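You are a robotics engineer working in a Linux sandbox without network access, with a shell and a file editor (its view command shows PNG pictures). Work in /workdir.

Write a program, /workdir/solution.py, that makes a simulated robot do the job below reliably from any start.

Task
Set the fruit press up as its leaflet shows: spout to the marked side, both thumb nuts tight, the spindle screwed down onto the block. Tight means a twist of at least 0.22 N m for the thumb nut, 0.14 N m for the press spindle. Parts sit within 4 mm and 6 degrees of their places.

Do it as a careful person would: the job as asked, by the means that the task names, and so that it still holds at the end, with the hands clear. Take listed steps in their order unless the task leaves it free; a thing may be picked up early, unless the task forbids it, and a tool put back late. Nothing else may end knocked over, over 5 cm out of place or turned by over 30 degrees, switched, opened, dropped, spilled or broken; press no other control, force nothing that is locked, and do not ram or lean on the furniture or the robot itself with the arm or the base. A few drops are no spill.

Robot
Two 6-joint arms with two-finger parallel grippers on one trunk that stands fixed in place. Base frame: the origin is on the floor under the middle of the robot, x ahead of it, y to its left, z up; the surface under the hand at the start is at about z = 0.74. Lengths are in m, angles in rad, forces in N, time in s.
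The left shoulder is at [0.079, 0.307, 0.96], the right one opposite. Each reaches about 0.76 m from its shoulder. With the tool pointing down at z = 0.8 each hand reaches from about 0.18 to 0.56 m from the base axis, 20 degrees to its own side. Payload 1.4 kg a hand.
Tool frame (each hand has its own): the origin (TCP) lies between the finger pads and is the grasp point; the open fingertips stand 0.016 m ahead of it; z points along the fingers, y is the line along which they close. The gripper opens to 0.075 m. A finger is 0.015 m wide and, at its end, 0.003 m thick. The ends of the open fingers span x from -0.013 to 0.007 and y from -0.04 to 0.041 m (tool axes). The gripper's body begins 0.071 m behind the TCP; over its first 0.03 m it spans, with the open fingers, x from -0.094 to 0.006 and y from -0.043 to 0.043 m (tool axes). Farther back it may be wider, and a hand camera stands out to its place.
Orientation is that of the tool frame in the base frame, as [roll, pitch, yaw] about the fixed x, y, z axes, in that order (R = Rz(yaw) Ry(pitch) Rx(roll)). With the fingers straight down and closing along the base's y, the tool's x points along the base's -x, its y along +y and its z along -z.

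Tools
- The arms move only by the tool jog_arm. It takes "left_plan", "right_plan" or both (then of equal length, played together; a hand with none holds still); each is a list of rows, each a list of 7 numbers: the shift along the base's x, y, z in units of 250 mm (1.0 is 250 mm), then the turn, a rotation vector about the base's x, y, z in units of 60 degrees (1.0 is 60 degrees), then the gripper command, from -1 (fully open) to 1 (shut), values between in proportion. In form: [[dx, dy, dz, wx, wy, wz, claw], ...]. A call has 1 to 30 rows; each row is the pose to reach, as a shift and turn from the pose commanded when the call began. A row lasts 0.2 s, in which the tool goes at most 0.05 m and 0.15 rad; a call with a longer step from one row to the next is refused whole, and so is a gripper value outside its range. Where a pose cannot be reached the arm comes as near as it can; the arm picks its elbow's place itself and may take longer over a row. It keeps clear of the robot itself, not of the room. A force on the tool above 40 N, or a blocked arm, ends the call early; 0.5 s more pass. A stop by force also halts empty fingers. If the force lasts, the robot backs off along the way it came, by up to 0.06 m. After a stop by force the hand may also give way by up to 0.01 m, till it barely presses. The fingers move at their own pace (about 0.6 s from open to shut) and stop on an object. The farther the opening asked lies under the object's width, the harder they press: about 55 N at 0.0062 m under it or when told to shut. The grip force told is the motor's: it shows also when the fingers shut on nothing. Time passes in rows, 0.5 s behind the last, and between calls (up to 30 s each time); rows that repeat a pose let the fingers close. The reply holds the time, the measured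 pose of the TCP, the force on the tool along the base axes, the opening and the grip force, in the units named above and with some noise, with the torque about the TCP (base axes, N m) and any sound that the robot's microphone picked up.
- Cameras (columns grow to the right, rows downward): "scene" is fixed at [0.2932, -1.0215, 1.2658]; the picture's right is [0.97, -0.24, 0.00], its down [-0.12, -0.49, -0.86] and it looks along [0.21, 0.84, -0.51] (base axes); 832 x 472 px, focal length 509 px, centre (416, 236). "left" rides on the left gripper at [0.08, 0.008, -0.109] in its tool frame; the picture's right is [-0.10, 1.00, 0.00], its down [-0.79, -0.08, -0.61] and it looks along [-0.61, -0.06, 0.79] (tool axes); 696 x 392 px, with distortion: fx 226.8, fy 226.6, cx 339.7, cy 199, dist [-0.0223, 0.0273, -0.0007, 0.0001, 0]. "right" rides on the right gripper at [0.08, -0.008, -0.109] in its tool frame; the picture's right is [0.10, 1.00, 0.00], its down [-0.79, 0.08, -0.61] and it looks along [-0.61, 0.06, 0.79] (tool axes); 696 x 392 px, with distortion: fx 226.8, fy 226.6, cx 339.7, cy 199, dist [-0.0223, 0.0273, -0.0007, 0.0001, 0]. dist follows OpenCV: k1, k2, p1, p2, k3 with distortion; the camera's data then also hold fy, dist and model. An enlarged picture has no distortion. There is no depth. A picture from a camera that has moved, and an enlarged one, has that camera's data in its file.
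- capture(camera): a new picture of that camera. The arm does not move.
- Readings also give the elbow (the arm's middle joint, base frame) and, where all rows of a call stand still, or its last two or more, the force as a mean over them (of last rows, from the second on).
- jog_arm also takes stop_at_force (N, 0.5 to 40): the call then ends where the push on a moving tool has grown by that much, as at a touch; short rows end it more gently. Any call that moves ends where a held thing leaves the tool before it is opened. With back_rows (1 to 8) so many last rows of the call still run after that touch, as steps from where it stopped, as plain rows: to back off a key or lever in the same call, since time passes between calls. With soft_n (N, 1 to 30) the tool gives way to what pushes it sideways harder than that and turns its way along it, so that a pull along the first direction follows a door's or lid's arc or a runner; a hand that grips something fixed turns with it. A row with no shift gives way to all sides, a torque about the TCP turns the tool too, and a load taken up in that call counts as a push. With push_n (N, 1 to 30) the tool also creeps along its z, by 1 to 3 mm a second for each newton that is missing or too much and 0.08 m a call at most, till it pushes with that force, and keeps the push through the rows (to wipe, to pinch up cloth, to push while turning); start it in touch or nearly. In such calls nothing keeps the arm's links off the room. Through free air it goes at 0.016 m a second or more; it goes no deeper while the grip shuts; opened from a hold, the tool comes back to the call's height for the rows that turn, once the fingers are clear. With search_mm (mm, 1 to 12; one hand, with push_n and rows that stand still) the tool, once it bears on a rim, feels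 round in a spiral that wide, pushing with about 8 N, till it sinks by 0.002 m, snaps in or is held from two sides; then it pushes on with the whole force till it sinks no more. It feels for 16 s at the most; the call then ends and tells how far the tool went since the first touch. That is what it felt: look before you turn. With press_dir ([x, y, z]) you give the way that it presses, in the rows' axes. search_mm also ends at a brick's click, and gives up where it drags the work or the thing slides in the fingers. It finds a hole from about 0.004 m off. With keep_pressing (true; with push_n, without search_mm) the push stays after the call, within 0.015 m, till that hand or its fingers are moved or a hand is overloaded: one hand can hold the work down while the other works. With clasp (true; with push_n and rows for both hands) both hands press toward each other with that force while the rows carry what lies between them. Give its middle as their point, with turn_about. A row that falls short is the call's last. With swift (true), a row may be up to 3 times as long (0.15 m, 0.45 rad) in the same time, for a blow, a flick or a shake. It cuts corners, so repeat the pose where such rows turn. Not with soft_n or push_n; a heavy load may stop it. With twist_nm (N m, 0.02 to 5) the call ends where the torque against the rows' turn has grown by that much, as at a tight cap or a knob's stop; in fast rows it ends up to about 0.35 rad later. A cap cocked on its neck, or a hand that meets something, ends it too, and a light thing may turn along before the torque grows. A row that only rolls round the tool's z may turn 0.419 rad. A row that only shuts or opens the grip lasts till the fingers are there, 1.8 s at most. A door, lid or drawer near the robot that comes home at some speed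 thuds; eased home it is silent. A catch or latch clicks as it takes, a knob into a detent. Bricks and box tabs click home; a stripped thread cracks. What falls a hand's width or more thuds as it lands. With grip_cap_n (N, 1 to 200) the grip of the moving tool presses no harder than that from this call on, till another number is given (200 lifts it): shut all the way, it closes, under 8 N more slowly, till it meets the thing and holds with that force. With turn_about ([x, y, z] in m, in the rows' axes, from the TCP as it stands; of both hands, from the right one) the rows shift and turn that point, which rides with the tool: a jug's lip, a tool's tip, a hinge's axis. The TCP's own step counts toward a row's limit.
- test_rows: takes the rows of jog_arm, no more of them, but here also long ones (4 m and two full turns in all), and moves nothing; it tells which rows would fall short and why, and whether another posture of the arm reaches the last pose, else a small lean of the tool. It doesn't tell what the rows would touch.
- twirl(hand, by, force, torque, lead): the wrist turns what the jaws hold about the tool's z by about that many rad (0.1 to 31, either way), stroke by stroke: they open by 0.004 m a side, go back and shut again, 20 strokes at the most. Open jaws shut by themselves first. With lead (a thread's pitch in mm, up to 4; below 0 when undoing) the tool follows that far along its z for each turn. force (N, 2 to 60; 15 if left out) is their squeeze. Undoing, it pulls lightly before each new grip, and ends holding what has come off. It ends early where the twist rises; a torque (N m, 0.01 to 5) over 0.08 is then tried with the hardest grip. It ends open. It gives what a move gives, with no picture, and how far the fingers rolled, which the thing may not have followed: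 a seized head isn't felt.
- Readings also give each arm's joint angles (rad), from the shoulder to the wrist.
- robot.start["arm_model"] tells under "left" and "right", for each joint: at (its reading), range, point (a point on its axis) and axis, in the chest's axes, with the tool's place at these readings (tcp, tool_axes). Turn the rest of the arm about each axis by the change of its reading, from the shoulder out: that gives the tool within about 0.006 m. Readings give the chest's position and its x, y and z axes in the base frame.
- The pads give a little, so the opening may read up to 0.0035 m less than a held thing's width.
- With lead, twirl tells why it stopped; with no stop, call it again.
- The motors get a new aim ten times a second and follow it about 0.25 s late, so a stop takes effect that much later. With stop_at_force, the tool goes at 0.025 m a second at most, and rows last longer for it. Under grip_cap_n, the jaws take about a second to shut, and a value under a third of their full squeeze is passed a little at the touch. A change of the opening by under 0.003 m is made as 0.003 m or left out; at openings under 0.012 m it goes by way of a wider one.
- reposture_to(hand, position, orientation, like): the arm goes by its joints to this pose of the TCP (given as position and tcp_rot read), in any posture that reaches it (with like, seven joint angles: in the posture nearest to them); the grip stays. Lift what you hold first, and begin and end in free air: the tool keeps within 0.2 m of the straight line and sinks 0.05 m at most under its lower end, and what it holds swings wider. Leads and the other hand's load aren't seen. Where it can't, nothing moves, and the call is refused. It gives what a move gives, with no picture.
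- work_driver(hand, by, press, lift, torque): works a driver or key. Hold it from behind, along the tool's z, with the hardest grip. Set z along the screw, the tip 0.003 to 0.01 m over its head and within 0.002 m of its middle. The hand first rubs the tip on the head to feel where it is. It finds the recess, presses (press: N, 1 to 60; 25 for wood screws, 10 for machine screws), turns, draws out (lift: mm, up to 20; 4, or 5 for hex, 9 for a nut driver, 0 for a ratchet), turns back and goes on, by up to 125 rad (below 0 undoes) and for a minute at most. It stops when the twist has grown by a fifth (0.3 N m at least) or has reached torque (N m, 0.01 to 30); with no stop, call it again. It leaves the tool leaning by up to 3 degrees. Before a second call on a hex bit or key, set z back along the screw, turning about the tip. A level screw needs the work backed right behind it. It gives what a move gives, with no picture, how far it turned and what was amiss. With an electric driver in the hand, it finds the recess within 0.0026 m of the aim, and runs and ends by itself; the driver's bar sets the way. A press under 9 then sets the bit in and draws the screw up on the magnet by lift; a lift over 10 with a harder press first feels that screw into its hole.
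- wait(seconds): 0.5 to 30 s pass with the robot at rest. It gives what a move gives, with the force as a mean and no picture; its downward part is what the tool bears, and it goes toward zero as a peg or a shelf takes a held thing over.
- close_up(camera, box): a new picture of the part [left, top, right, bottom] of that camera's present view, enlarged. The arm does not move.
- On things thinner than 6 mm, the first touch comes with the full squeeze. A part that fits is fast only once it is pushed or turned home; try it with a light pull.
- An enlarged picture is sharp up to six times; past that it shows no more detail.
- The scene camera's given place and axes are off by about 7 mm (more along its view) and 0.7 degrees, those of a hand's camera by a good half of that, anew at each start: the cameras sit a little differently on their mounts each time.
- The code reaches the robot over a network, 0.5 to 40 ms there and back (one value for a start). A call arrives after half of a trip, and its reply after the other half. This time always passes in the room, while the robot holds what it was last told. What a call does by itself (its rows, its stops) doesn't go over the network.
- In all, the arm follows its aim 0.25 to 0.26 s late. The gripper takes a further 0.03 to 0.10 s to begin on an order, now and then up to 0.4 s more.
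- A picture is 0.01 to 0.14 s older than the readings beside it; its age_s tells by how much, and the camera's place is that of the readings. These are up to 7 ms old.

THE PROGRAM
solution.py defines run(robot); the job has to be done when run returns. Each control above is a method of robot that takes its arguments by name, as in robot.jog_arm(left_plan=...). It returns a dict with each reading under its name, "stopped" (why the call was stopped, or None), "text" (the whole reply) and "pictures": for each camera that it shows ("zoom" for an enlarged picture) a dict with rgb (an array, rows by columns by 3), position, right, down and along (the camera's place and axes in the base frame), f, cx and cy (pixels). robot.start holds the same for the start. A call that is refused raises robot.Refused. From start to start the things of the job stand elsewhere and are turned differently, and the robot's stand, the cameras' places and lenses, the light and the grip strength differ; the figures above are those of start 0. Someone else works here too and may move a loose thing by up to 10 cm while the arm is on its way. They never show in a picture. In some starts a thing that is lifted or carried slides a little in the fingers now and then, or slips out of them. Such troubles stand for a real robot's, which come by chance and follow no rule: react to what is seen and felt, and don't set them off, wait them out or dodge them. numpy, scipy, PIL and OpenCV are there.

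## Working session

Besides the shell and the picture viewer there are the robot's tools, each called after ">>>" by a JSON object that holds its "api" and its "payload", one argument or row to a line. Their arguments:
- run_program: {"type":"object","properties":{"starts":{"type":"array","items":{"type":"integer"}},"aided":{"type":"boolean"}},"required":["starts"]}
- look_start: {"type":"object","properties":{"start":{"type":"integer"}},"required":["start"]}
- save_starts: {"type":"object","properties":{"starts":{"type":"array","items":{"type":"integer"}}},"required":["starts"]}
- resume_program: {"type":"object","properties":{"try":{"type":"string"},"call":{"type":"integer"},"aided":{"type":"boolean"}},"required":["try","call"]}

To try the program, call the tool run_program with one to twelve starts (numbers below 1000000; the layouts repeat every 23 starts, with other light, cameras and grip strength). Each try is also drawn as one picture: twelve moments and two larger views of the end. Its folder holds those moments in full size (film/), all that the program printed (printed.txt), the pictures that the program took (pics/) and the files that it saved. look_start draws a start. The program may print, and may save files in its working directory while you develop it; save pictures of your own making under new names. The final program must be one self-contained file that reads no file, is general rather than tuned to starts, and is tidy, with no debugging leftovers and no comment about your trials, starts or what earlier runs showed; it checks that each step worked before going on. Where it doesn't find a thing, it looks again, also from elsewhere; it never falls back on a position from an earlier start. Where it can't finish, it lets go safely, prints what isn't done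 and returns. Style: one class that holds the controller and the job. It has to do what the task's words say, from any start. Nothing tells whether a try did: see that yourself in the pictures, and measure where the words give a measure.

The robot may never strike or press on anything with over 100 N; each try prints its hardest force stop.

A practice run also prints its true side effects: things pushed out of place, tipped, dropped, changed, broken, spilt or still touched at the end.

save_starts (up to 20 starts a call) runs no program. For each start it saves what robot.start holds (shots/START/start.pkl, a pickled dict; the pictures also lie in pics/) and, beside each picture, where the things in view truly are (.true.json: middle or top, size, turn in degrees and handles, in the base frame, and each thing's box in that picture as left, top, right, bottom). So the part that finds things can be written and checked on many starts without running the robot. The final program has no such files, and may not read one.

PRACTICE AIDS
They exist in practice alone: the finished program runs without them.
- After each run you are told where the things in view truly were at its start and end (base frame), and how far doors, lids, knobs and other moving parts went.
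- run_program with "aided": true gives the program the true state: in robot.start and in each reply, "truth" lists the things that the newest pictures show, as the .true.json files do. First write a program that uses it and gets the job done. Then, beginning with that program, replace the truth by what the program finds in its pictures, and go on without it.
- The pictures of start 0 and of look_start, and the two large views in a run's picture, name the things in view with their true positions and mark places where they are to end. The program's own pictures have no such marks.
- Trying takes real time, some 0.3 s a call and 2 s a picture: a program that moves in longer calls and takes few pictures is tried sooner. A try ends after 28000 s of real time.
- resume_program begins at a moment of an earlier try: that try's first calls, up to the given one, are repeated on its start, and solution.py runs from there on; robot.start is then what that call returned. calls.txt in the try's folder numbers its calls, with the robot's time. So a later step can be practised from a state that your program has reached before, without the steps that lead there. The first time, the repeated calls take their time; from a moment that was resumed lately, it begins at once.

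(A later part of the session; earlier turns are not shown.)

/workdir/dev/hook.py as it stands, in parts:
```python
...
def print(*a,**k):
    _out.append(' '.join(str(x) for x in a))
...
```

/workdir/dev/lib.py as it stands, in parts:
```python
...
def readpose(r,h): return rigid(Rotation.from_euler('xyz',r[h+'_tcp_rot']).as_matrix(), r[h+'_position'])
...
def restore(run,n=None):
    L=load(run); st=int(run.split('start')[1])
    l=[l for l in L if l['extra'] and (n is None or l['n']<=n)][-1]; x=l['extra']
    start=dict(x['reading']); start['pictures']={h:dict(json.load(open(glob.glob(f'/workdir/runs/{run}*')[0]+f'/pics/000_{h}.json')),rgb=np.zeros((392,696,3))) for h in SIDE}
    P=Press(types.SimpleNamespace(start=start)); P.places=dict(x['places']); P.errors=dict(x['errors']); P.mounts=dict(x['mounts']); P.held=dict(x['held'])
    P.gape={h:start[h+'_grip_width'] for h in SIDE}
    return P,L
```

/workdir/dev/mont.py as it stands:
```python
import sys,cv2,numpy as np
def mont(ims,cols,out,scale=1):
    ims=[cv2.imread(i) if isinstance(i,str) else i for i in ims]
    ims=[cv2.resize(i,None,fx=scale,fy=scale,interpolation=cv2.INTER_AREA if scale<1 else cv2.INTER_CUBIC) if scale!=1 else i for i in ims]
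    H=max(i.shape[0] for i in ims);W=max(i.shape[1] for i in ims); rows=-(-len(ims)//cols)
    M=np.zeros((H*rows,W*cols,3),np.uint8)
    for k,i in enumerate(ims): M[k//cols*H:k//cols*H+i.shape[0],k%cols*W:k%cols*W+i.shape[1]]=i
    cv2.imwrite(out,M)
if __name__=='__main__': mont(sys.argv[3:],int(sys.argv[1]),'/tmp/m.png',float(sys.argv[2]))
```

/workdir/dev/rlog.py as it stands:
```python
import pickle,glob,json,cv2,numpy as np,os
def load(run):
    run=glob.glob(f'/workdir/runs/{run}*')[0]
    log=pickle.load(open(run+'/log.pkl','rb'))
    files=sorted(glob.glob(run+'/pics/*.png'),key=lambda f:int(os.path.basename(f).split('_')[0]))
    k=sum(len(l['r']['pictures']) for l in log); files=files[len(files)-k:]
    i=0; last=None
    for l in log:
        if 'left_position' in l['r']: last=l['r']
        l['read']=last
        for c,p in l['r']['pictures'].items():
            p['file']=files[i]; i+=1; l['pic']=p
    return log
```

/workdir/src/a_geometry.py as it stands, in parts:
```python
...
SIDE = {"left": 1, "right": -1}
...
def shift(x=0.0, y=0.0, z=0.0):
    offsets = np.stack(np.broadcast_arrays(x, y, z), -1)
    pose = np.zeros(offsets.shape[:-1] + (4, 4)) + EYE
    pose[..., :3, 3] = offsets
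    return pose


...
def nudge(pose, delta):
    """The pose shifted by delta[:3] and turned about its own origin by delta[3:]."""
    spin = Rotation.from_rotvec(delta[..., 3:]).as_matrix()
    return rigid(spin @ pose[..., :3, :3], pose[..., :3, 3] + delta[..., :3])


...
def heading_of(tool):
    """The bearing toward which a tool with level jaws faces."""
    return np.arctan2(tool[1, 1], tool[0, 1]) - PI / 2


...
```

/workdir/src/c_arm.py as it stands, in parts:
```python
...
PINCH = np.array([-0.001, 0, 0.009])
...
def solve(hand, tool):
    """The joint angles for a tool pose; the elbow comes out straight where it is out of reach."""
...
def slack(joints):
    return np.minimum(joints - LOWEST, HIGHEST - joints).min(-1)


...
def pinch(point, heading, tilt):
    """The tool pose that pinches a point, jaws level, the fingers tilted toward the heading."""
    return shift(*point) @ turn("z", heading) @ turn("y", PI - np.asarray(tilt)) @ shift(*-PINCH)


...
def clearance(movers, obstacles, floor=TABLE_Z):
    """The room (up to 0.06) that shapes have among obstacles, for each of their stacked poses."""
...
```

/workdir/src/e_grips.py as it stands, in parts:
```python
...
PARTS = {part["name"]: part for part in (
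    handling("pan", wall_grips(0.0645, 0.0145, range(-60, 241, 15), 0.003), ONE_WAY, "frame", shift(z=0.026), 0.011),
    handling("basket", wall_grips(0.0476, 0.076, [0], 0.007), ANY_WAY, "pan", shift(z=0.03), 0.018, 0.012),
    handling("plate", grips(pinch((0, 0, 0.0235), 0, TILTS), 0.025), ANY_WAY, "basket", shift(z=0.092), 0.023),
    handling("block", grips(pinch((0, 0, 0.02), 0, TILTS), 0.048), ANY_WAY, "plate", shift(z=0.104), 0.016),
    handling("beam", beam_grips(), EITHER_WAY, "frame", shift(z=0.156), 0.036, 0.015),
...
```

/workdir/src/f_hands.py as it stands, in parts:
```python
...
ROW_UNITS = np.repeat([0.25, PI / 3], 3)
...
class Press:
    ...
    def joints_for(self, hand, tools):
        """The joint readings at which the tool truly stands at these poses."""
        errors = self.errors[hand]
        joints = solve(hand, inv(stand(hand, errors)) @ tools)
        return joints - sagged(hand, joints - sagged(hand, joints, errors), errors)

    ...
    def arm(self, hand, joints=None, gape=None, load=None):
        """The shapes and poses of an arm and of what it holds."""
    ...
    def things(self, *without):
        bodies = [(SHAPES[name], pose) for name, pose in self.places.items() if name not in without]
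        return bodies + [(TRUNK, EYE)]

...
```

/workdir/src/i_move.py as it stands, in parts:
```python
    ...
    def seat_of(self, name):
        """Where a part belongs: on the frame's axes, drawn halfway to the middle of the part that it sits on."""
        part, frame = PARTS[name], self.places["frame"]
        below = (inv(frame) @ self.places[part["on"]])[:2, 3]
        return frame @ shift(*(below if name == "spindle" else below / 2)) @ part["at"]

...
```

```bash
cd /workdir; for s in 0 9 3 6 7 17; do echo == $s; grep -E "^R|stopped:|text:|Trying|Error|seated|sweep|tight|real|found|plan " runs/015_start$s/dev.txt | sed 's/np.float64//g' | awk '{k=$0; sub(/^ *\[[^]]*\]/,"",k); k=substr(k,1,30); if(k!=p) print; p=k}' | cut -c1-330 | head -70; done | cut -c1-260 | head -190
```

```text
== 0
ValueError: cannot convert float NaN to integer
real 54 sim 53.0 calls 28 in calls 42
== 9
    raise RuntimeError("the press frame can't be made out")
RuntimeError: the press frame can't be made out
real 50 sim 44.5 calls 24 in calls 36
== 3
[28 54s] plan pan left cost 3.56 final tilt 30 heading -100 at [-0.0456 -0.0456  0.0145]
[42 72s] plan pan left cost 3.62 final tilt 29 heading 47 at 
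[96 121s] seated pan ([-0.2, -0.3, 0.3, 0.3, 0.1, -0.5], 'vs true [-0.2, 0.0, 0.3, 0.3, 0.1, 0.5]', 'z', 0.0263)
[96 121s] plan basket right cost 0.89 final tilt 40 heading 39 at [-0.0123 -0.046   0.076 ]
[112 145s] plan basket right cost 0.59 final tilt 38 heading 60 at 
[171 192s] seated basket ([-0.7, 0.4, 1.1, -0.0, 0.2, -0.1], 'vs true [-0.8, -0.7, 1.1, -0.0, 0.2, 4.9]', 'z', 0.0311)
[171 192s] plan plate left cost 1.32 final tilt 30 heading -11 at [-0.      0.      0.0235]
[186 213s] plan plate left cost 0.85 final tilt 30 heading -30 at 
[220 247s] seated plate ([0.9, -1.3, 0.3, 0.1, -0.4, -0.2], 'vs true [0.5, -0.2, 0.3, 0.1, -0.4, 6.8]', 'z', 0.0923)
[220 247s] plan block left cost 2.0 final tilt 50 heading -7 at [-0.   -0.    0.02]
[235 268s] plan block left cost 1.65 final tilt 50 heading -26 at 
[280 307s] seated block ([1.6, -0.3, 0.6, 0.0, -0.5, -0.1], 'vs true [-0.2, -0.9, 0.6, 0.0, -0.5, 0.7]', 'z', 0.1046)
[280 307s] plan beam right cost 2.13 final tilt 45 heading -7 at [0.    0.    0.012]
[296 331s] plan beam right cost 1.06 final tilt 42 heading -270 at 
[351 378s] seated beam ([-0.2, 0.5, 1.6, 0.2, -0.4, 0.0], 'vs true [0.8, -0.5, 1.6, 0.2, -0.4, 0.0]', 'z', 0.1576)
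[351 378s] plan nut 1 left cost 1.96 final tilt 50 heading -60 at [-0.      0.      0.0155]
[366 399s] plan nut 1 left cost 0.86 final tilt 50 heading -4 at 
[405 431s] seated nut 1 ([0.0, -0.6, 0.7, 0.3, -0.6, -2.0], 'vs true [0.0, -0.6, 0.7, 0.3, -0.6, 1.3]', 'z', 0.1867)
[405 431s] sweep nut 1 ((2.0649203279507904), 'left', (0.8726646259971648), (-1.5707963267948966), (2.2689280275926285))
  [513] stopped: stopped in row 23 (left hand): the torque grew by the amount asked; the commanded pose is now the measured one
  [518] stopped: stopped in row 7 (left hand): the torque grew by the amount asked; the commanded pose is now the measured one
[520 685s] tight nut 1 5.7754 0.0006
R nut 1 ([0.495, 0.138, 0.929], 82.0, 0)
[521 687s] plan nut 2 right cost 1.85 final tilt 30 heading 60 at [-0.      0.      0.0155]
[531 701s] plan nut 2 right cost 0.85 final tilt 29 heading 33 at 
[569 729s] seated nut 2 ([-0.8, -0.1, 1.2, 0.1, -0.4, 0.3], 'vs true [-0.8, -0.1, 1.2, 0.1, -0.4, 0.0]', 'z', 0.1872)
[569 729s] sweep nut 2 ((1.9761803827525748), 'right', (0.8726646259971648), (-0.5235987755982988), (2.2689280275926285))
  [686] stopped: stopped in row 24 (right hand): the torque grew by the amount asked; the commanded pose is now the measured one
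  [692] stopped: stopped in row 8 (right hand): the held thing left the tool; the commanded pose is now the measured one
Trying again: stopped in row 8 (right hand): the held thing left the tool; the commanded pose is now the measured one
found nut 2 [ 0.4919 -0.0369  0.918 ] 8.537736462515939e-07
[696 996s] sweep nut 2 ((1.9761803827525748), 'right', (0.8726646259971648), (-0.5235987755982988), (2.2689280275926285))
  [708] stopped: stopped in row 3 (right hand): the torque grew by the amount asked; the commanded pose is now the measured one
[716 1017s] tight nut 2 0.0095 -0.0008
R nut 2 ([0.495, -0.038, 0.929], 5.0, 0)
[717 1019s] plan spindle right cost 4.51 final tilt 20 heading -25 at [-0.      0.0029  0.0462]
[732 1042s] plan spindle right cost 4.2 stage [ 0.29   -0.1105] tilt 21 heading -223 at 
[746 1071s] plan spindle right cost 2.66 final tilt 8 heading -44 at [-0.      0.003   0.0475]
[759 1094s] plan spindle right cost 1.23 final tilt 82 heading 11 at 
  [805] stopped: stopped in row 4 (right hand): the held thing left the tool; the commanded pose is now the measured one
Trying again: stopped in row 4 (right hand): the held thing left the tool; the commanded pose is now the measured one
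found spindle [0.4873 0.0618 0.9069] 26.000000000000007
[810 1144s] plan spindle left cost 1.68 final tilt 35 heading -24 at [0.0007 0.0025 0.0485]
Trying again: the spindle is not where it was
found spindle [0.4873 0.0618 0.9069] 26.000000000000007
[816 1156s] plan spindle left cost 1.68 final tilt 35 heading -24 at [0.0007 0.0025 0.0485]
Trying again: the spindle is not where it was
found spindle [0.4873 0.0618 0.9069] 26.000000000000007
[822 1168s] plan spindle left cost 1.68 final tilt 35 heading -24 at [0.0007 0.0025 0.0485]
Trying again: the spindle is not where it was
found spindle [0.4873 0.0618 0.9069] 26.000000000000007
[828 1181s] plan spindle left cost 1.68 final tilt 35 heading -24 at [0.0007 0.0025 0.0485]
Trying again: the spindle is not where it was
found spindle [0.4873 0.0618 0.9069] 26.000000000000007
[834 1193s] plan spindle left cost 1.68 final tilt 35 heading -24 at [0.0007 0.0025 0.0485]
Trying again: the spindle is not where it was
found spindle [0.4873 0.0618 0.9069] 26.000000000000007
[840 1205s] plan spindle left cost 1.68 final tilt 35 heading -24 at [0.0007 0.0025 0.0485]
Trying again: the spindle is not where it was
found spindle [0.4873 0.0618 0.9069] 26.000000000000007
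[846 1218s] plan spindle left cost 1.68 final tilt 35 heading -24 at [0.0007 0.0025 0.0485]
Trying again: the spindle is not where it was
found spindle [0.4873 0.0618 0.9069] 26.000000000000007
[852 1230s] plan spindle left cost 1.68 final tilt 35 heading -24 at [0.0007 0.0025 0.0485]
Trying again: the spindle is not where it was
found spindle [0.4873 0.0618 0.9069] 26.000000000000007
[858 1242s] plan spindle left cost 1.68 final tilt 35 heading -24 at [0.0007 0.0025 0.0485]
Trying again: the spindle is not where it was
found spindle [0.4873 0.0618 0.9069] 26.000000000000007
[864 1254s] plan spindle left cost 1.68 final tilt 35 heading -24 at [0.0007 0.0025 0.0485]
== 6
[28 53s] plan pan right cost 2.19 final tilt 40 heading 39 at [-0.0456 -0.0456  0.0145]
Trying again: the pan is not where it was
found pan [0.4525 0.074  0.74  ] 1.2074182697257333e-06
[34 67s] plan pan right cost 2.16 final tilt 40 heading 39 at [-0.0456 -0.0456  0.0145]
[48 85s] plan pan right cost 1.32 final tilt 40 heading 49 at 
[91 122s] seated pan ([2.1, 0.1, -0.0, 0.0, 0.1, -0.5], 'vs true [0.1, 0.4, -0.0, 0.0, 0.1, 0.5]', 'z', 0.026)
[91 122s] plan basket right cost 1.01 final tilt 10 heading -75 at [-0.046   0.0123  0.076 ]
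[104 146s] plan basket right cost 0.7 final tilt 9 heading -244 at 
[143 185s] seated basket ([0.6, 1.3, 0.0, 0.3, -0.0, 0.2], 'vs true [-0.3, 0.4, 0.0, 0.3, -0.0, -6.6]', 'z', 0.03)
[143 185s] plan plate right cost 1.39 final tilt 40 heading 61 at [-0.      0.      0.0235]
[153 205s] plan plate right cost 0.82 final tilt 41 heading -8 at 
[197 244s] seated plate ([2.4, 0.8, 0.2, -0.3, -0.3, -0.2], 'vs true [0.3, 0.5, 0.2, -0.3, -0.3, -0.7]', 'z', 0.0922)
[197 244s] plan block right cost 1.94 final tilt 45 heading 52 at [-0.    0.    0.02]
[210 264s] plan block right cost 1.2 final tilt 44 heading -8 at 
[243 297s] seated block ([2.6, -0.6, 0.7, -0.3, -0.6, 0.1], 'vs true [0.3, 0.2, 0.7, -0.2, -0.6, -0.4]', 'z', 0.1047)
[243 297s] plan beam right cost 4.56 final tilt 20 heading -89 at [-0.04   0.     0.012]
[258 320s] plan beam right cost 2.51 final tilt 20 heading 90 at 
  [260] text: right hand out of reach, approached as far as the arm can: row 25 (row 25: joint 4 at its end (1 is at the shoulder); short by 0.007 m and 0.052 rad)
[312 370s] seated beam ([-0.7, 0.0, 1.9, -0.2, -1.5, -0.0], 'vs true [0.3, 0.0, 1.9, -0.2, -1.5, -0.0]', 'z', 0.1579)
[312 370s] plan nut 1 right cost 1.82 final tilt 30 heading -45 at [ 0.     -0.      0.0155]
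[327 392s] plan nut 1 right cost 0.9 final tilt 29 heading 21 at 
[380 434s] seated nut 1 ([0.0, -0.1, 0.2, -0.3, -0.5, -0.5], 'vs true [0.0, -0.1, 0.2, -0.3, -0.5, 0.0]', 'z', 0.1862)
[380 434s] sweep nut 1 ((2.083871859699272), 'right', (0.6981317007977318), (-0.3490658503988659), (1.9198621771937625))
  [505] stopped: stopped in row 3 (right hand): the torque grew by the amount asked; the commanded pose is now the measured one
[512 709s] tight nut 1 5.7634 -0.0004
R nut 1 ([0.495, -0.062, 0.929], 84.0, 0)
[513 711s] plan nut 2 right cost 1.78 final tilt 20 heading -15 at [0.     0.     0.0155]
[527 728s] plan nut 2 right cost 0.95 final tilt 19 heading 3 at 
[557 753s] seated nut 2 ([-0.6, 0.8, 1.0, -0.2, -0.5, 6.3], 'vs true [-0.6, 0.8, 1.0, -0.2, -0.5, -2.0]', 'z', 0.187)
[557 753s] sweep nut 2 ((2.057868265915711), 'right', (0.5235987755982988), (-0.8726646259971648), (2.2689280275926285))
  [656] stopped: stopped in row 22 (right hand): the torque grew by the amount asked; the commanded pose is now the measured one
  [661] stopped: stopped in row 6 (right hand): the torque grew by the amount asked; the commanded pose is now the measured one
[663 995s] tight nut 2 5.7585 0.0002
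R nut 2 ([0.495, -0.238, 0.929], 40.0, 0)
[664 997s] plan spindle right cost 5.54 final tilt 48 heading -25 at [-0.021   0.003   0.0852]
[675 1015s] plan spindle right cost 4.66 stage [0.239  0.1934] tilt 51 heading -242 at 
[688 1042s] plan spindle left cost 3.35 final tilt 9 heading 27 at [0.     0.003  0.0475]
[703 1065s] plan spindle left cost 1.2 final tilt 78 heading -26 at 
[748 1106s] seated spindle ([0.4, -0.2, 1.0, -0.2, -0.1, -0.9], 'vs true [0.7, -0.2, 0.0, -0.2, -0.1, -0.7]', 'z', 0.149)
[748 1106s] sweep spindle ((1.6837169390304796), 'right', (0.7853981633974483), (-0.6108652381980153), (1.832595714594046))
  [876] stopped: stopped in row 17 (right hand): the torque grew by the amount asked; the commanded pose is now the measured one
  [881] stopped: stopped in row 3 (right hand): the torque grew by the amount asked; the commanded pose is now the measured one
[883 1368s] tight spindle 4.0477 0.001
R spindle ([0.494, -0.15, 0.925], 72.0, 0)
  [899] stopped: stopped in row 2 (right hand): the held thing left the tool; the commanded pose is now the measured one
Trying again: stopped in row 2 (right hand): the held thing left the tool; the commanded pose is now the measured one
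  [902] stopped: stopped in row 5 (right hand): the held thing left the tool; the commanded pose is now the measured one
    raise InterruptedError(self.reading["stopped"])
InterruptedError: stopped in row 2 (right hand): the held thing left the tool; the commanded pose is now the measured one
    raise InterruptedError(self.reading["stopped"])
InterruptedError: stopped in row 5 (right hand): the held thing left the tool; the commanded pose is now the measured one
real 1891 sim 1384.0 calls 902 in calls 1805
== 7
[28 55s] plan pan left cost 3.02 final tilt 45 heading -84 at [ 0.0559 -0.0322  0.0145]
Trying again: the pan is not where it was
found pan [0.3007 0.2731 0.74  ] 1.7075472925031877e-06
[34 68s] plan pan left cost 4.14 final tilt 0 heading 21 at [0.0167 0.0623 0.0145]
[48 82s] plan pan left cost 3.96 stage [0.4417 0.1965] tilt 0 heading 62 at 
[56 99s] plan pan left cost 2.14 final tilt 40 heading -59 at [ 0.0456 -0.0456  0.0145]
[69 118s] plan pan left cost 1.34 final tilt 40 heading -47 at 
[104 151s] seated pan ([1.4, -0.8, 0.1, -0.0, 0.0, 0.1], 'vs true [0.4, 0.2, 0.1, -0.0, 0.0, 0.1]', 'z', 0.0261)
[104 151s] plan basket right cost 0.91 final tilt 40 heading 41 at [-0.0337  0.0337  0.076 ]
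[119 174s] plan basket right cost 0.57 final tilt 38 heading 60 at 
[153 204s] seated basket ([0.1, -0.1, 0.5, -0.1, 0.1, -0.3], 'vs true [0.8, -0.5, 0.5, -0.1, 0.1, 5.7]', 'z', 0.0305)
[153 204s] plan plate left cost 1.46 final tilt 45 heading -16 at [-0.     -0.      0.0235]
[165 221s] plan plate left cost 0.9 final tilt 45 heading -38 at 
[200 254s] seated plate ([0.6, -1.9, 0.0, -0.0, -0.3, -0.2], 'vs true [0.0, -0.1, 0.0, -0.0, -0.3, 0.3]', 'z', 0.092)
[200 254s] plan block left cost 1.89 final tilt 40 heading -36 at [0.   0.   0.02]
[211 271s] plan block left cost 1.29 final tilt 39 heading -26 at 
[248 304s] seated block ([1.4, -0.1, 0.2, 0.1, -0.3, 0.0], 'vs true [-0.0, -0.1, 0.2, 0.1, -0.3, 0.8]', 'z', 0.1042)
[248 304s] plan beam right cost 2.3 final tilt 40 heading 67 at [ 0.    -0.     0.012]
[260 322s] plan beam right cost 0.93 final tilt 39 heading 90 at 
[296 356s] seated beam ([-1.2, 1.8, 3.3, -0.2, -0.5, 0.2], 'vs true [-0.2, 0.8, 3.3, -0.2, -0.5, 0.2]', 'z', 0.1593)
[296 356s] plan nut 1 right cost 1.98 final tilt 40 heading -69 at [ 0.     -0.      0.0155]
[311 377s] plan nut 1 right cost 0.93 final tilt 39 heading 37 at 
[349 411s] seated nut 1 ([0.4, 0.0, 1.9, -0.2, -0.5, 5.7], 'vs true [0.4, 0.0, 1.9, -0.2, -0.6, -0.8]', 'z', 0.1879)
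[349 411s] sweep nut 1 ((2.3455827159045595), 'left', (0.8726646259971648), (-1.7453292519943295), (2.2689280275926285))
  [457] stopped: stopped in row 5 (left hand): the torque grew by the amount asked; the commanded pose is now the measured one
  [463] stopped: stopped in row 6 (left hand): the torque grew by the amount asked; the commanded pose is now the measured one
[465 667s] tight nut 1 5.8242 0.0007
R nut 1 ([0.495, 0.038, 0.929], 120.0, 0)
[466 669s] plan nut 2 right cost 1.86 final tilt 30 heading -69 at [0.     0.     0.0155]
[481 688s] plan nut 2 right cost 0.92 final tilt 29 heading 19 at 
[511 715s] seated nut 2 ([-0.2, 0.3, 1.0, 0.1, -0.5, 0.5], 'vs true [-0.2, 0.3, 1.0, 0.1, -0.5, -0.7]', 'z', 0.187)
[511 715s] sweep nut 2 ((2.372282417596566), 'right', (0.5235987755982988), (-0.6981317007977318), (2.2689280275926285))
  [611] stopped: stopped in row 23 (right hand): the torque grew by the amount asked; the commanded pose is now the measured one
  [616] stopped: stopped in row 6 (right hand): the torque grew by the amount asked; the commanded pose is now the measured one
[618 959s] tight nut 2 5.7647 -0.0006
R nut 2 ([0.495, -0.138, 0.929], 94.0, 0)
[619 961s] plan spindle right cost 2.51 final tilt 5 heading -94 at [-0.      0.003   0.0475]
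  [632] stopped: stopped in row 3 (right hand): the held thing left the tool; the commanded pose is now the measured one
Trying again: stopped in row 3 (right hand): the held thing left the tool; the commanded pose is now the measured one
found spindle [ 0.5013 -0.2399  0.7448] 85.0
[636 988s] plan spindle right cost 2.47 final tilt 5 heading -97 at [-0.      0.003   0.0475]
[650 1007s] plan spindle right cost 1.64 final tilt 80 heading 3 at 
[697 1054s] seated spindle ([0.9, -1.1, 0.3, 0.1, -0.0, 2.2], 'vs true [0.7, -0.3, -0.7, 0.1, -0.0, -0.6]', 'z', 0.1483)
[697 1054s] sweep spindle ((1.714391498399325), 'right', (0.8726646259971648), (-0.3490658503988659), (1.832595714594046))
  [824] stopped: stopped in row 13 (right hand): the torque grew by the amount asked; the commanded pose is now the measured one
  [829] stopped: stopped in row 3 (right hand): the torque grew by the amount asked; the commanded pose is now the measured one
[831 1307s] tight spindle 4.0312 0.0004
R spindle ([0.494, -0.049, 0.925], 105.0, 0)
  [847] stopped: stopped in row 3 (right hand): the held thing left the tool; the commanded pose is now the measured one
Trying again: stopped in row 3 (right hand): the held thing left the tool; the commanded pose is now the measured one
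  [850] stopped: stopped in row 4 (right hand): the held thing left the tool; the commanded pose is now the measured one
    raise InterruptedError(self.reading["stopped"])
InterruptedError: stopped in row 3 (right hand): the held thing left the tool; the commanded pose is now the measured one
    raise InterruptedError(self.reading["stopped"])
InterruptedError: stopped in row 4 (right hand): the held thing left the tool; the commanded pose is now the measured one
real 1797 sim 1323.2 calls 850 in calls 1717
== 17
[28 54s] plan pan left cost 2.21 final tilt 40 heading -24 at [ 0.0456 -0.0456  0.0145]
```

```bash
cd /workdir; for s in 6 7; do grep -E "^R cap" runs/015_start$s/dev.txt | cut -c1-330; done; grep -E "stroke . * ?spindle|stroke [a-z]* spindle" runs/015_start6/dev.txt | sed -n '1,3p;15,30p'; echo; sed -n '/^\[759/,/^\[816/p' runs/015_start3/dev.txt | grep -v bearing | cut -c1-170; echo == 17;  sed -n '/seated block/,$p' runs/015_start17/dev.txt | grep -vE "bearing|look|gauge" | cut -c1-150 | head -50
```

```text
[758 1128s] stroke right spindle 1.5497 False 0.1381 0.1487
[766 1139s] stroke right spindle 0.1671 False 0.0807 0.148
[772 1151s] stroke right spindle 1.5551 False 0.1144 0.1481
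[847 1300s] stroke right spindle 1.5581 False 0.0955 0.1403
[852 1313s] stroke right spindle 1.5583 False 0.1211 0.1398
[858 1325s] stroke right spindle 1.5393 False 0.0988 0.1391
[864 1339s] stroke right spindle 1.5518 False 0.0773 0.1382
[870 1348s] stroke right spindle 0.1654 False 0.0856 0.1372
[876 1361s] stroke right spindle 1.4613 True -0.2208 0.1373
[881 1366s] stroke right spindle 0.0186 True -0.2479 0.1369

[759 1094s] hold right spindle 0.61 [0.9, 1.9, -0.4, 0.3, 1.5, 0.2] 
[759 1094s] plan spindle right cost 1.23 final tilt 82 heading 11 at 
[766 1109s] hold right spindle 0.62 [0.0, 0.2, -0.1, 0.4, 0.0, -0.8] 
[769 1112s] gauge right spindle 0.64 [-0.2, -0.0, 0.1, -0.1, 0.3, -0.8] vs true [3.6, 0.9, -1.5, 0.5, -0.5, -1.6]
[771 1112s] gauge left spindle 0.6 [-1.1, -3.5, 0.9, 1.2, -0.4, 1.3] vs true [2.7, -2.6, -0.8, 1.7, -1.2, 0.4]
[771 1112s] miss spindle [1.2, 2.4, -9.5, -0.8, 0.4, -0.1] F [-0.5, -0.7, -1.1] vs true [2.4, -1.7, -0.5, 1.0, -1.3, 0.1]
[778 1117s] gauge right spindle 0.64 [1.9, 1.4, 1.0, -0.9, -0.8, -0.6] vs true [3.0, 0.6, 0.8, -0.8, -1.8, -0.5]
[780 1117s] gauge left spindle 0.63 [1.4, -2.0, -0.4, 0.8, 0.1, 0.3] vs true [2.6, -2.8, -0.7, 0.9, -0.9, 0.5]
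[780 1117s] miss spindle [0.4, -1.2, -0.5, 0.5, 0.4, -0.4] F [0.7, 1.6, -1.3] vs true [1.2, -0.1, 0.5, -0.2, -1.3, 0.4]
[787 1121s] gauge right spindle 0.59 [-0.5, 0.8, 0.8, -0.7, 1.4, -0.0] vs true [0.5, 1.0, 0.9, -0.8, 1.1, 0.2]
[789 1121s] gauge left spindle 0.63 [1.0, -2.8, -1.3, 1.2, 0.6, 0.1] vs true [1.9, -2.6, -1.3, 1.0, 0.3, 0.3]
[789 1121s] miss spindle [0.6, -1.3, -1.9, -0.4, -0.2, -0.4] F [-0.2, -0.2, -0.9] vs true [0.1, 0.7, 0.9, 0.4, 0.2, 0.4]
[796 1125s] gauge right spindle 0.66 [1.5, 1.2, -1.0, -0.8, -0.4, 0.0] vs true [2.1, 0.9, -0.5, -0.6, -1.1, 0.7]
[798 1125s] gauge left spindle 0.61 [0.8, -1.7, -1.1, 0.4, -0.2, 0.1] vs true [1.4, -2.0, -0.6, 0.6, -0.9, 0.8]
[798 1125s] miss spindle [0.2, 0.4, 3.7, 0.1, -0.1, 0.2] F [0.6, 1.1, -0.9] vs true [0.4, 0.3, -0.7, 0.2, -0.9, 0.8]
[799 1126s] miss spindle [0.4, 0.4, -30.2, 0.1, -0.1, 0.2] F [0.9, -0.5, -2.4] vs true [0.1, 0.3, 0.2, 0.1, -0.8, 0.8]
[800 1128s] miss spindle [0.3, -1.2, -30.6, -0.2, 0.2, -0.4] F [0.7, -0.2, 0.0] vs true [0.3, 0.9, -0.4, 0.4, -1.2, 0.4]
[801 1129s] miss spindle [-0.1, 0.7, -25.5, 0.1, -0.0, 0.1] F [-0.6, 0.5, -1.8] vs true [0.7, 0.1, -0.5, 0.2, -1.0, -0.1]
[802 1130s] miss spindle [0.0, -0.3, -19.3, 0.2, -0.0, -0.1] F [0.0, -0.2, 0.0] vs true [0.5, -0.0, -0.7, 0.1, -0.9, 0.1]
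[803 1131s] miss spindle [0.3, 0.3, -10.0, 0.0, -0.1, -0.2] F [0.4, 0.1, -0.3] vs true [1.2, 0.5, -1.0, 0.2, -0.9, 0.2]
[804 1133s] miss spindle [0.2, 0.8, -4.8, -0.0, -0.0, -0.0] F [1.3, 2.3, -0.7] vs true [1.3, -0.1, -1.2, 0.3, -0.9, 0.0]
  [805] stopped: stopped in row 4 (right hand): the held thing left the tool; the commanded pose is now the measured one
Trying again: stopped in row 4 (right hand): the held thing left the tool; the commanded pose is now the measured one
found spindle [0.4873 0.0618 0.9069] 26.000000000000007
[810 1144s] plan spindle left cost 1.68 final tilt 35 heading -24 at [0.0007 0.0025 0.0485]
[812 1150s] look left spindle 0.33 [-3.1, -4.9, -0.6, -5.0, 3.2, 2.4] vs true [-3.1, -4.9, -0.6, -5.0, 3.2, 2.4]
Trying again: the spindle is not where it was
found spindle [0.4873 0.0618 0.9069] 26.000000000000007
[816 1156s] plan spindle left cost 1.68 final tilt 35 heading -24 at [0.0007 0.0025 0.0485]
== 17
[217 255s] seated block ([1.8, -0.6, 0.7, -0.0, -0.4, -0.0], 'vs true [0.2, -0.0, 0.7, -0.0, -0.4, -0.3]', 'z', 0.1047)
[217 255s] plan beam right cost 7.32 final tilt 21 heading -99 at [0.    0.    0.019]
[229 274s] took right beam 0.0376
[233 278s] hold right beam 0.71 [-1.0, 1.9, -1.9, -0.3, 2.8, -0.4] 
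[233 278s] plan beam right cost 101.47 stage [ 0.3219 -0.2513] tilt 3 heading -27 at 
[237 298s] hold right beam 0.78 [-0.6, -0.1, -0.5, -0.2, 0.7, 0.2] 
[242 305s] plan beam right cost 4.31 final tilt 0 heading -28 at [-0.     0.     0.012]
[248 311s] took right beam 0.0358
[251 314s] hold right beam 0.74 [0.3, -0.2, -0.9, 0.9, 0.4, 0.0] 
[251 314s] plan beam right cost 101.76 stage [ 0.3282 -0.2968] tilt 1 heading 22 at 
[254 331s] hold right beam 0.76 [0.3, 0.3, -0.5, -0.0, 0.4, 0.1] 
[260 338s] plan beam right cost 4.3 final tilt 0 heading 22 at [-0.    -0.     0.012]
[268 346s] took right beam 0.0358
[271 349s] hold right beam 0.74 [0.8, 0.7, -1.7, -0.4, 1.1, 0.1] 
[271 349s] plan beam right cost 101.73 stage [ 0.3275 -0.2127] tilt 1 heading 34 at 
[273 362s] hold right beam 0.73 [0.0, 0.1, -0.3, 0.2, 0.0, -0.0] 
[278 369s] plan beam right cost 4.25 final tilt 0 heading 34 at [-0.    -0.     0.012]
[284 375s] took right beam 0.0358
[287 378s] hold right beam 0.73 [0.4, 1.0, -1.6, -0.5, 0.8, 0.1] 
[287 378s] plan beam right cost 101.72 stage [ 0.3287 -0.2466] tilt 1 heading 33 at 
[289 394s] hold right beam 0.74 [0.0, 0.1, -0.2, -0.1, 0.2, 0.1] 
[294 400s] plan beam right cost 4.29 final tilt 0 heading 33 at [0.    0.    0.012]
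[305 410s] took right beam 0.0358
[308 413s] hold right beam 0.75 [-0.0, 0.1, -1.2, -0.3, 0.6, -0.1] 
[308 413s] plan beam right cost 101.73 stage [ 0.3286 -0.3125] tilt 1 heading 33 at 
[310 429s] hold right beam 0.76 [-0.0, 0.1, -0.1, 0.2, 0.2, -0.0] 
[315 435s] plan beam right cost 4.33 final tilt 0 heading 33 at [0.    0.    0.012]
[322 442s] took right beam 0.0358
[325 445s] hold right beam 0.75 [0.0, 0.8, -1.1, -0.5, 0.9, 0.1] 
[325 445s] plan beam right cost 101.79 stage [ 0.3207 -0.2028] tilt 1 heading 25 at 
[328 462s] hold right beam 0.74 [-0.0, 0.2, -0.0, 0.0, 0.5, 0.0] 
[333 468s] plan beam right cost 4.24 final tilt 0 heading 24 at [0.    0.    0.012]
[343 478s] took right beam 0.0358
[346 480s] hold right beam 0.77 [0.1, 0.7, -1.6, -1.0, 0.9, 0.1] 
[346 480s] plan beam right cost 101.7 stage [ 0.3369 -0.2402] tilt 2 heading -30 at 
[348 498s] hold right beam 0.77 [-0.1, 0.3, -0.2, 0.5, -0.7, 0.0] 
[353 504s] plan beam right cost 4.34 final tilt 0 heading -30 at [0.    0.    0.012]
[364 514s] took right beam 0.0358
[367 517s] hold right beam 0.78 [0.6, -0.2, -0.8, 0.6, 0.5, 0.2] 
[367 517s] plan beam right cost 101.78 stage [ 0.3335 -0.2301] tilt 1 heading 65 at 
[369 533s] hold right beam 0.77 [0.0, 0.4, -0.6, -0.4, 0.3, 0.0] 
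[374 539s] plan beam right cost 4.36 final tilt 0 heading 65 at [-0.     0.     0.012]
[385 550s] took right beam 0.0358
[388 552s] hold right beam 0.78 [-0.2, -0.6, -1.4, -0.7, 0.8, 0.0] 
[388 552s] plan beam right cost 101.71 stage [ 0.3454 -0.2727] tilt 1 heading 62 at 
[391 567s] hold right beam 0.79 [-0.1, 0.1, 0.0, 0.0, 0.5, 0.0] 
[396 573s] plan beam right cost 4.35 final tilt 0 heading 62 at [-0.     0.     0.012]
[407 583s] took right beam 0.0358
[410 586s] hold right beam 0.78 [-0.1, -0.0, -1.4, -0.9, 0.9, 0.1] 
[410 586s] plan beam right cost 101.71 stage [ 0.3169 -0.1951] tilt 1 heading 63 at 
```

```bash
cd /workdir/dev; export OMP_NUM_THREADS=1; cat > t14.py <<'E'
from lib import *
for run,ns in (('015_start3',(691,692,804,805,806)),('015_start6',(875,876,880,881,882,898,899)),('015_start7',(631,632,823,824,829,846,847))):
    L=load(run)
    for l in L:
        if l['n'] in ns and l['name']=='jog_arm':
            h='right' if 'right_plan' in l['args'] else 'left'; r=l['r']; rows=np.array(l['args'][h+'_plan'])
            print(run[-1],l['n'],len(rows),(rows[-1,:3]*250).round(1),(rows[-1,3:6]*60).round(1),r[h+'_position'],r[h+'_tcp_rot'][2],r[h+'_contact_force'],r[h+'_moment'][2],r[h+'_grip_width'],r[h+'_grasp_force'],(r['stopped'] or '')[11:55])
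P,L=restore('015_start17',240); P.held={h:None for h in SIDE}
part=PARTS['beam']; seats=P.seat_of('beam')@part['seatings']; print(P.errors['right'],P.places['frame'][:3,3])
for tilt in (45,50,54):
  for x in (-.06,-.03,0,.03,.06):
    G=pinch((x,0,.012),0,np.radians(tilt)); o=[]
    for z in (0,.042,.051):
        q=P.joints_for('right',shift(z=z)@seats@G); q=q[np.argmax(slack(q))]; o.append(q[2:5].round(2))
    print(tilt,x,*o,clearance(P.arm('right',P.joints_for('right',seats@G),.056)[:6],P.things('beam')).round(4))
L=load('014_start1'); start=pickle.load(open("../shots/1/start.pkl",'rb')); aim=readpose(start,'right')
for l in L[:80]:
    if l['name']=='jog_arm' and 'right_plan' in l['args']:
        row=np.array(l['args']['right_plan'][-1]); aim=nudge(aim,row[:6]*ROW_UNITS); q=solve('right',readpose(l['r'],'right'))
        if 36<l['n']<62 and l['n']%3==0: print(l['n'],q,solve('right',aim)-q)
E
python t14.py
```

```text
3 691 2 [-0. -0.  0.] [-0.  0.  0.] [0.4951, -0.0483, 0.9493] -1.307 [3.7, 1.2, 1.5] 0.13 0.0327 27.1 
3 692 24 [-11.6  18.6  -6.2] [   7.5   11.2 -129.3] [0.467, -0.0579, 0.9481] -2.171 [3.4, 0.2, 2.1] -0.05 0.0 43.7 row 8 (right hand): the held thing left the 
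3 804 3 [ 0.2  0.2 -6. ] [ 0.1 -0.1 -0.2] [0.4635, 0.0535, 0.9639] 2.693 [1.3, 2.3, -0.7] -0.03 0.0102 57.3 
3 805 4 [ 0.1  0.8 -7.7] [ 0. -0. -0.] [0.4631, 0.0571, 0.9687] 2.349 [0.1, 0.5, -0.1] 0.0 0.0 39.9 row 4 (right hand): the held thing left the 
3 806 2 [-0.  0. -0.] [0. 0. 0.] [0.4684, 0.1839, 1.0188] 2.49 [0.3, -0.1, -0.7] -0.02 0.0531 0.1 
6 875 2 [-0.  0. -0.] [ 0. -0.  0.] [0.4917, -0.1553, 0.9751] -1.951 [-1.1, 0.9, -0.4] 0.02 0.0576 29.1 
6 876 17 [-5.1 12.2 -2.2] [  4.9   1.3 -90.2] [0.4852, -0.142, 0.9761] 2.793 [2.3, 0.8, 2.4] -0.21 0.0576 29.0 row 17 (right hand): the torque grew by the 
6 880 2 [-0.  0. -0.] [-0.  0. -0.] [0.4862, -0.1434, 0.9746] 2.791 [-0.3, 0.4, -0.5] -0.09 0.0576 28.5 
6 881 4 [ 0.8  0.7 -1.7] [ 0.4  0.1 -8.3] [0.485, -0.142, 0.9747] 2.785 [2.6, 3.2, 4.0] -0.22 0.0578 28.9 row 3 (right hand): the torque grew by the a
6 882 2 [-0. -0. -0.] [0. 0. 0.] [0.4855, -0.1423, 0.9747] 2.791 [0.8, -0.7, 0.6] -0.02 0.0747 0.0 
6 899 3 [ 0.4  0.6 -0.3] [ 0.1  0.1 -2.8] [0.485, -0.1278, 0.9729] 2.442 [-0.6, 0.7, 1.1] -0.11 0.0376 28.1 row 2 (right hand): the held thing left the 
7 631 6 [ 0.3 -0.1 33.8] [ 0.1 -0.2  0. ] [0.4964, -0.309, 0.79] 1.384 [0.2, -0.4, -3.2] 0.04 0.0105 49.8 
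7 632 3 [ 2.7 -0.6  6.7] [ 0.1 -0.9 -0. ] [0.5018, -0.3099, 0.801] 1.384 [-0.6, 0.5, 0.6] -0.01 0.0 38.6 row 3 (right hand): the held thing left the 
7 823 2 [-0. -0. -0.] [-0.  0. -0.] [0.4905, -0.0584, 0.9758] -1.873 [-2.3, -0.3, 0.2] -0.01 0.0576 25.3 
7 824 17 [-3.  12.9 -3.5] [  2.4   2.8 -90.2] [0.4853, -0.0472, 0.9768] -3.053 [0.8, 0.7, 1.3] -0.14 0.0576 25.1 row 13 (right hand): the torque grew by the 
7 829 7 [ 1.4  3.2 -3.2] [  0.9   1.3 -26.9] [0.4851, -0.0474, 0.9756] -3.056 [0.2, 1.6, 1.6] -0.16 0.0576 29.6 row 3 (right hand): the torque grew by the a
7 847 3 [ 0.2  0.7 -0.1] [ 0.1  0.1 -2.9] [0.477, -0.0365, 0.9739] 2.902 [-0.3, -0.1, 0.3] -0.05 0.0373 27.4 row 3 (right hand): the held thing left the 
[ 0.0005 -0.0041 -0.0055 -0.0109  0.0337 -0.0354  0.      0.0174 -0.0169  0.0677  0.0446  0.     -0.0032  0.0051 -0.0067 -0.0007 -0.0149  0.0026  0.0008 -0.0021 -0.0027] [ 0.547  -0.0508  0.74  ]
45 -0.06 [ 0.78  1.26 -0.81] [ 0.39  1.53 -0.81] [ 0.25  1.62 -0.81] [0.0401 0.024 ]
45 -0.03 [ 0.75  1.21 -0.79] [ 0.25  1.55 -0.79] [ 0.25  1.56 -0.79] [0.0369 0.0169]
45 0 [ 0.68  1.19 -0.78] [ 0.25  1.49 -0.78] [ 0.25  1.5  -0.78] [0.0371 0.0225]
45 0.03 [ 0.57  1.2  -0.76] [ 0.25  1.43 -0.76] [ 0.25  1.45 -0.76] [0.038  0.0133]
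45 0.06 [ 0.25  1.31 -0.75] [ 0.25  1.38 -0.75] [ 0.25  1.4  -0.75] [ 0.0228 -0.0038]
50 -0.06 [ 0.86  1.2  -0.9 ] [ 0.59  1.41 -0.9 ] [ 0.49  1.48 -0.9 ] [0.0445 0.0238]
50 -0.03 [ 0.85  1.13 -0.88] [ 0.58  1.35 -0.88] [ 0.47  1.42 -0.88] [0.0348 0.012 ]
50 0 [ 0.82  1.08 -0.87] [ 0.52  1.31 -0.87] [ 0.37  1.4  -0.87] [0.0301 0.0226]
50 0.03 [ 0.76  1.05 -0.85] [ 0.35  1.34 -0.85] [ 0.25  1.4  -0.85] [0.0324 0.0046]
50 0.06 [ 0.65  1.05 -0.83] [ 0.25  1.33 -0.83] [ 0.25  1.34 -0.83] [ 0.0274 -0.0045]
54 -0.06 [ 0.91  1.15 -0.97] [ 0.69  1.35 -0.97] [ 0.61  1.4  -0.97] [0.0476 0.0237]
54 -0.03 [ 0.92  1.07 -0.95] [ 0.7   1.26 -0.95] [ 0.63  1.31 -0.95] [0.0358 0.0079]
54 0 [ 0.91  1.   -0.94] [ 0.68  1.19 -0.94] [ 0.61  1.25 -0.94] [0.0278 0.02  ]
54 0.03 [ 0.87  0.95 -0.92] [ 0.63  1.15 -0.92] [ 0.54  1.21 -0.92] [0.0264 0.0005]
54 0.06 [ 0.8   0.92 -0.89] [ 0.5   1.15 -0.89] [ 0.33  1.25 -0.89] [ 0.0317 -0.0043]
39 [ 0.185   1.201   0.8424  0.7189  0.0318 -1.4724] [-0.001   0.0074  0.0022 -0.014  -0.0025  0.003 ]
42 [ 0.1881  1.1498  0.8248  0.7827  0.0327 -1.4715] [-0.0032 -0.0385 -0.0182 -0.0362  0.0164 -0.0074]
45 [ 0.3396  0.6863  0.8528  1.4188  0.3805 -0.4689] [ 0.0028 -0.0264 -0.0144  0.003   0.038  -0.0049]
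48 [ 0.5567  0.7081  0.8866  1.3091  0.1127 -1.009 ] [ 0.0043 -0.0223 -0.0078 -0.0202  0.0282 -0.0113]
57 [ 0.5498  0.7748  0.8127  1.3647  0.0985 -1.0163] [-0.0045 -0.0352  0.0027 -0.0181  0.017  -0.0007]
```

```bash
cd /workdir/dev; export OMP_NUM_THREADS=1; cat > t14.py <<'E'
from lib import *
for run,a,b in (('015_start6',868,900),('015_start7',820,848),('015_start3',680,716)):
    L=load(run); o=[]
    for l in L:
        if a<=l['n']<=b:
            r=l['r']
            if l['name']=='jog_arm' and 'right_plan' in l['args']:
                h='right'; T=readpose(r,h); o.append(f"\n{l['n']} hd {np.degrees(heading_of(T)):.1f} M {r[h+'_moment'][2]+np.cross(-T[:3,:3]@PINCH,r[h+'_contact_force'])[2]:.2f} w {r[h+'_grip_width']*1000:.1f} {'STOP' if r['stopped'] else ''}")
            for t in r.get('truth') or []:
                if t['name']==('press spindle' if run[-1]!='3' else 'thumb nut') and t['centre'][1]<0.0 : o.append(f" yaw {t['yaw']}")
    print(run,''.join(o))
E
python t14.py | awk '{printf "%s | ", $0} NR%3==0{print ""}'; grep -E "took [a-z]* spindle|hold [a-z]* spindle" ../runs/015_start[367]/dev.txt | cut -c8-130
```

```text
015_start6  yaw 162.0 | 869 hd -18.9 M -0.01 w 21.1  yaw 162.0 | 870 hd -27.1 M 0.09 w 21.1  yaw 154.0 | 
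871 hd -27.1 M 0.06 w 75.0  yaw 154.0 | 872 hd 62.0 M -0.06 w 75.0  yaw 154.0 yaw 154.0 | 874 hd 64.8 M -0.14 w 75.0  yaw 154.0 | 
875 hd 64.9 M 0.01 w 57.6  yaw 154.0 | 876 hd -19.1 M -0.22 w 57.6 STOP yaw 71.0 | 877 hd -18.9 M -0.06 w 74.7  yaw 71.0 | 
878 hd -18.9 M -0.02 w 74.7  yaw 71.0 yaw 71.0 | 880 hd -18.9 M -0.09 w 57.6  yaw 71.0 | 881 hd -19.6 M -0.25 w 57.8 STOP yaw 72.0 | 
882 hd -19.4 M -0.02 w 74.7  yaw 72.0 yaw 72.0 | 884 hd -18.6 M -0.06 w 74.7  yaw 72.0 | 885 hd -18.1 M 0.00 w 74.7  yaw 72.0 | 
886 hd -18.2 M 0.01 w 57.6  yaw 72.0 | 887 hd -19.1 M 0.47 w 57.6  yaw 71.0 yaw 71.0 | 889 hd -21.0 M 0.57 w 57.6  yaw 71.0 yaw 71.0 | 
891 hd -23.3 M 0.70 w 57.8  yaw 71.0 yaw 71.0 | 893 hd -27.0 M 0.43 w 57.8  yaw 71.0 yaw 71.0 | 895 hd -30.0 M 0.30 w 57.8  yaw 71.0 yaw 71.0 | 
897 hd -33.0 M 0.37 w 57.4  yaw 71.0 yaw 71.0 | 899 hd -36.9 M -0.11 w 37.6 STOP yaw 80.0 yaw 80.0 | 015_start7  | 
820 hd 75.1 M -0.09 w 75.0  yaw 168.0 yaw 168.0 | 822 hd 75.3 M -0.03 w 75.0  yaw 168.0 | 823 hd 75.6 M -0.03 w 57.6  yaw 168.0 | 
824 hd 10.9 M -0.14 w 57.6 STOP yaw 105.0 | 825 hd 11.1 M -0.06 w 74.6  yaw 105.0 | 826 hd 11.3 M -0.02 w 74.6  yaw 105.0 yaw 105.0 | 
828 hd 11.2 M -0.03 w 57.6  yaw 105.0 | 829 hd 10.4 M -0.17 w 57.6 STOP yaw 105.0 | 830 hd 10.5 M -0.07 w 74.6  yaw 105.0 yaw 105.0 | 
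832 hd 11.5 M -0.06 w 74.6  yaw 105.0 | 833 hd 11.8 M -0.12 w 74.6  yaw 105.0 | 834 hd 11.8 M -0.09 w 57.6  yaw 105.0 | 
835 hd 11.2 M 0.54 w 57.6  yaw 104.0 yaw 104.0 | 837 hd 9.4 M 0.68 w 57.6  yaw 104.0 yaw 104.0 | 839 hd 6.9 M 0.77 w 57.8  yaw 104.0 yaw 104.0 | 
841 hd 3.7 M 0.53 w 57.7  yaw 104.0 yaw 104.0 | 843 hd 0.3 M 0.51 w 57.6  yaw 104.0 yaw 104.0 | 845 hd -2.7 M 0.45 w 57.6  yaw 104.0 yaw 104.0 | 
847 hd -6.6 M -0.05 w 37.3 STOP yaw 114.0 yaw 114.0 | 015_start3  | 680 hd -28.0 M -0.01 w 30.9  yaw 130.0 | 
681 hd -28.1 M -0.01 w 52.8  yaw 130.0 | 682 hd -259.6 M -0.12 w 52.8  yaw 130.0 yaw 130.0 | 684 hd -259.9 M -0.07 w 52.8  yaw 130.0 | 
685 hd -260.0 M 0.07 w 31.2  yaw 130.0 | 686 hd -22.6 M -0.12 w 31.2 STOP yaw 5.0 | 687 hd -22.7 M -0.05 w 53.1  yaw 5.0 | 
688 hd -260.3 M -0.13 w 53.1  yaw 5.0 yaw 5.0 | 690 hd -259.8 M 0.04 w 53.1  yaw 5.0 | 691 hd -259.9 M 0.16 w 32.7  yaw 5.0 | 
692 hd 60.8 M -0.03 w 0.0 STOP yaw 5.0 yaw 5.0 | 694 hd 60.8 M -0.01 w 52.5  yaw 5.0 | 695 hd -7.6 M 0.05 w 52.5  yaw 5.0 yaw 5.0 | 
697 hd 35.3 M -0.03 w 52.5  yaw 5.0 yaw 5.0 | 699 hd 36.5 M -0.02 w 52.5  yaw 5.0 yaw 5.0 | 701 hd -259.5 M -0.04 w 52.5  yaw 5.0 yaw 5.0 | 
703 hd -259.9 M 0.00 w 52.5  yaw 5.0 | 704 hd -260.1 M -0.10 w 52.5  yaw 5.0 | 705 hd -260.0 M -0.03 w 52.5  yaw 5.0 | 
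706 hd -260.0 M -0.02 w 52.5  yaw 5.0 | 707 hd -260.0 M -0.09 w 33.0  yaw 5.0 | 708 hd -262.0 M -0.13 w 33.0 STOP yaw 5.0 | 
709 hd -261.8 M -0.05 w 53.1  yaw 5.0 | 710 hd -259.6 M -0.07 w 53.1  yaw 5.0 yaw 5.0 | 712 hd -259.6 M 0.02 w 53.1  yaw 5.0 | 
713 hd -259.9 M -0.06 w 33.0  yaw 5.0 | 714 hd -261.3 M -0.44 w 33.0 STOP yaw 5.0 | 715 hd -261.2 M -0.08 w 53.1  yaw 5.0 yaw 5.0 | 
/015_start3/dev.txt:[729 1040s] took right spindle 0.0105
/015_start3/dev.txt:[732 1042s] hold right spindle 0.6 [0.2, -0.1, -0.5, -0.1, -1.3, -0.7] 
/015_start3/dev.txt:[740 1064s] hold right spindle 0.64 [0.4, -0.6, 0.2, 0.5, -0.0, -0.0] 
/015_start3/dev.txt:[756 1092s] took right spindle 0.0102
/015_start3/dev.txt:[759 1094s] hold right spindle 0.61 [0.9, 1.9, -0.4, 0.3, 1.5, 0.2] 
/015_start3/dev.txt:[766 1109s] hold right spindle 0.62 [0.0, 0.2, -0.1, 0.4, 0.0, -0.8] 
/015_start6/dev.txt:[671 1012s] took right spindle 0.0127
/015_start6/dev.txt:[674 1015s] hold right spindle 0.41 [1.4, -0.9, 1.6, -0.3, -1.8, 0.2] 
/015_start6/dev.txt:[675 1015s] hold right spindle 0.49 [5.0, -2.2, 0.9, -1.4, -3.0, 0.7] 
/015_start6/dev.txt:[682 1034s] hold right spindle 0.51 [-0.3, 1.4, 1.4, -0.0, -0.1, 1.7] 
/015_start6/dev.txt:[700 1063s] took left spindle 0.0106
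/015_start6/dev.txt:[703 1065s] hold left spindle 0.66 [-1.1, -0.0, 1.2, 0.2, -0.4, -0.5] 
/015_start6/dev.txt:[710 1080s] hold left spindle 0.81 [0.1, -0.3, 0.1, -0.5, 0.2, 0.0] 
/015_start7/dev.txt:[630 979s] took right spindle 0.0105
/015_start7/dev.txt:[647 1004s] took right spindle 0.0104
/015_start7/dev.txt:[650 1007s] hold right spindle 0.61 [-0.0, -0.9, -0.9, -0.3, 0.1, 0.7] 
/015_start7/dev.txt:[659 1027s] hold right spindle 0.69 [0.3, 0.2, -0.6, 0.4, -0.2, 0.0] 
```

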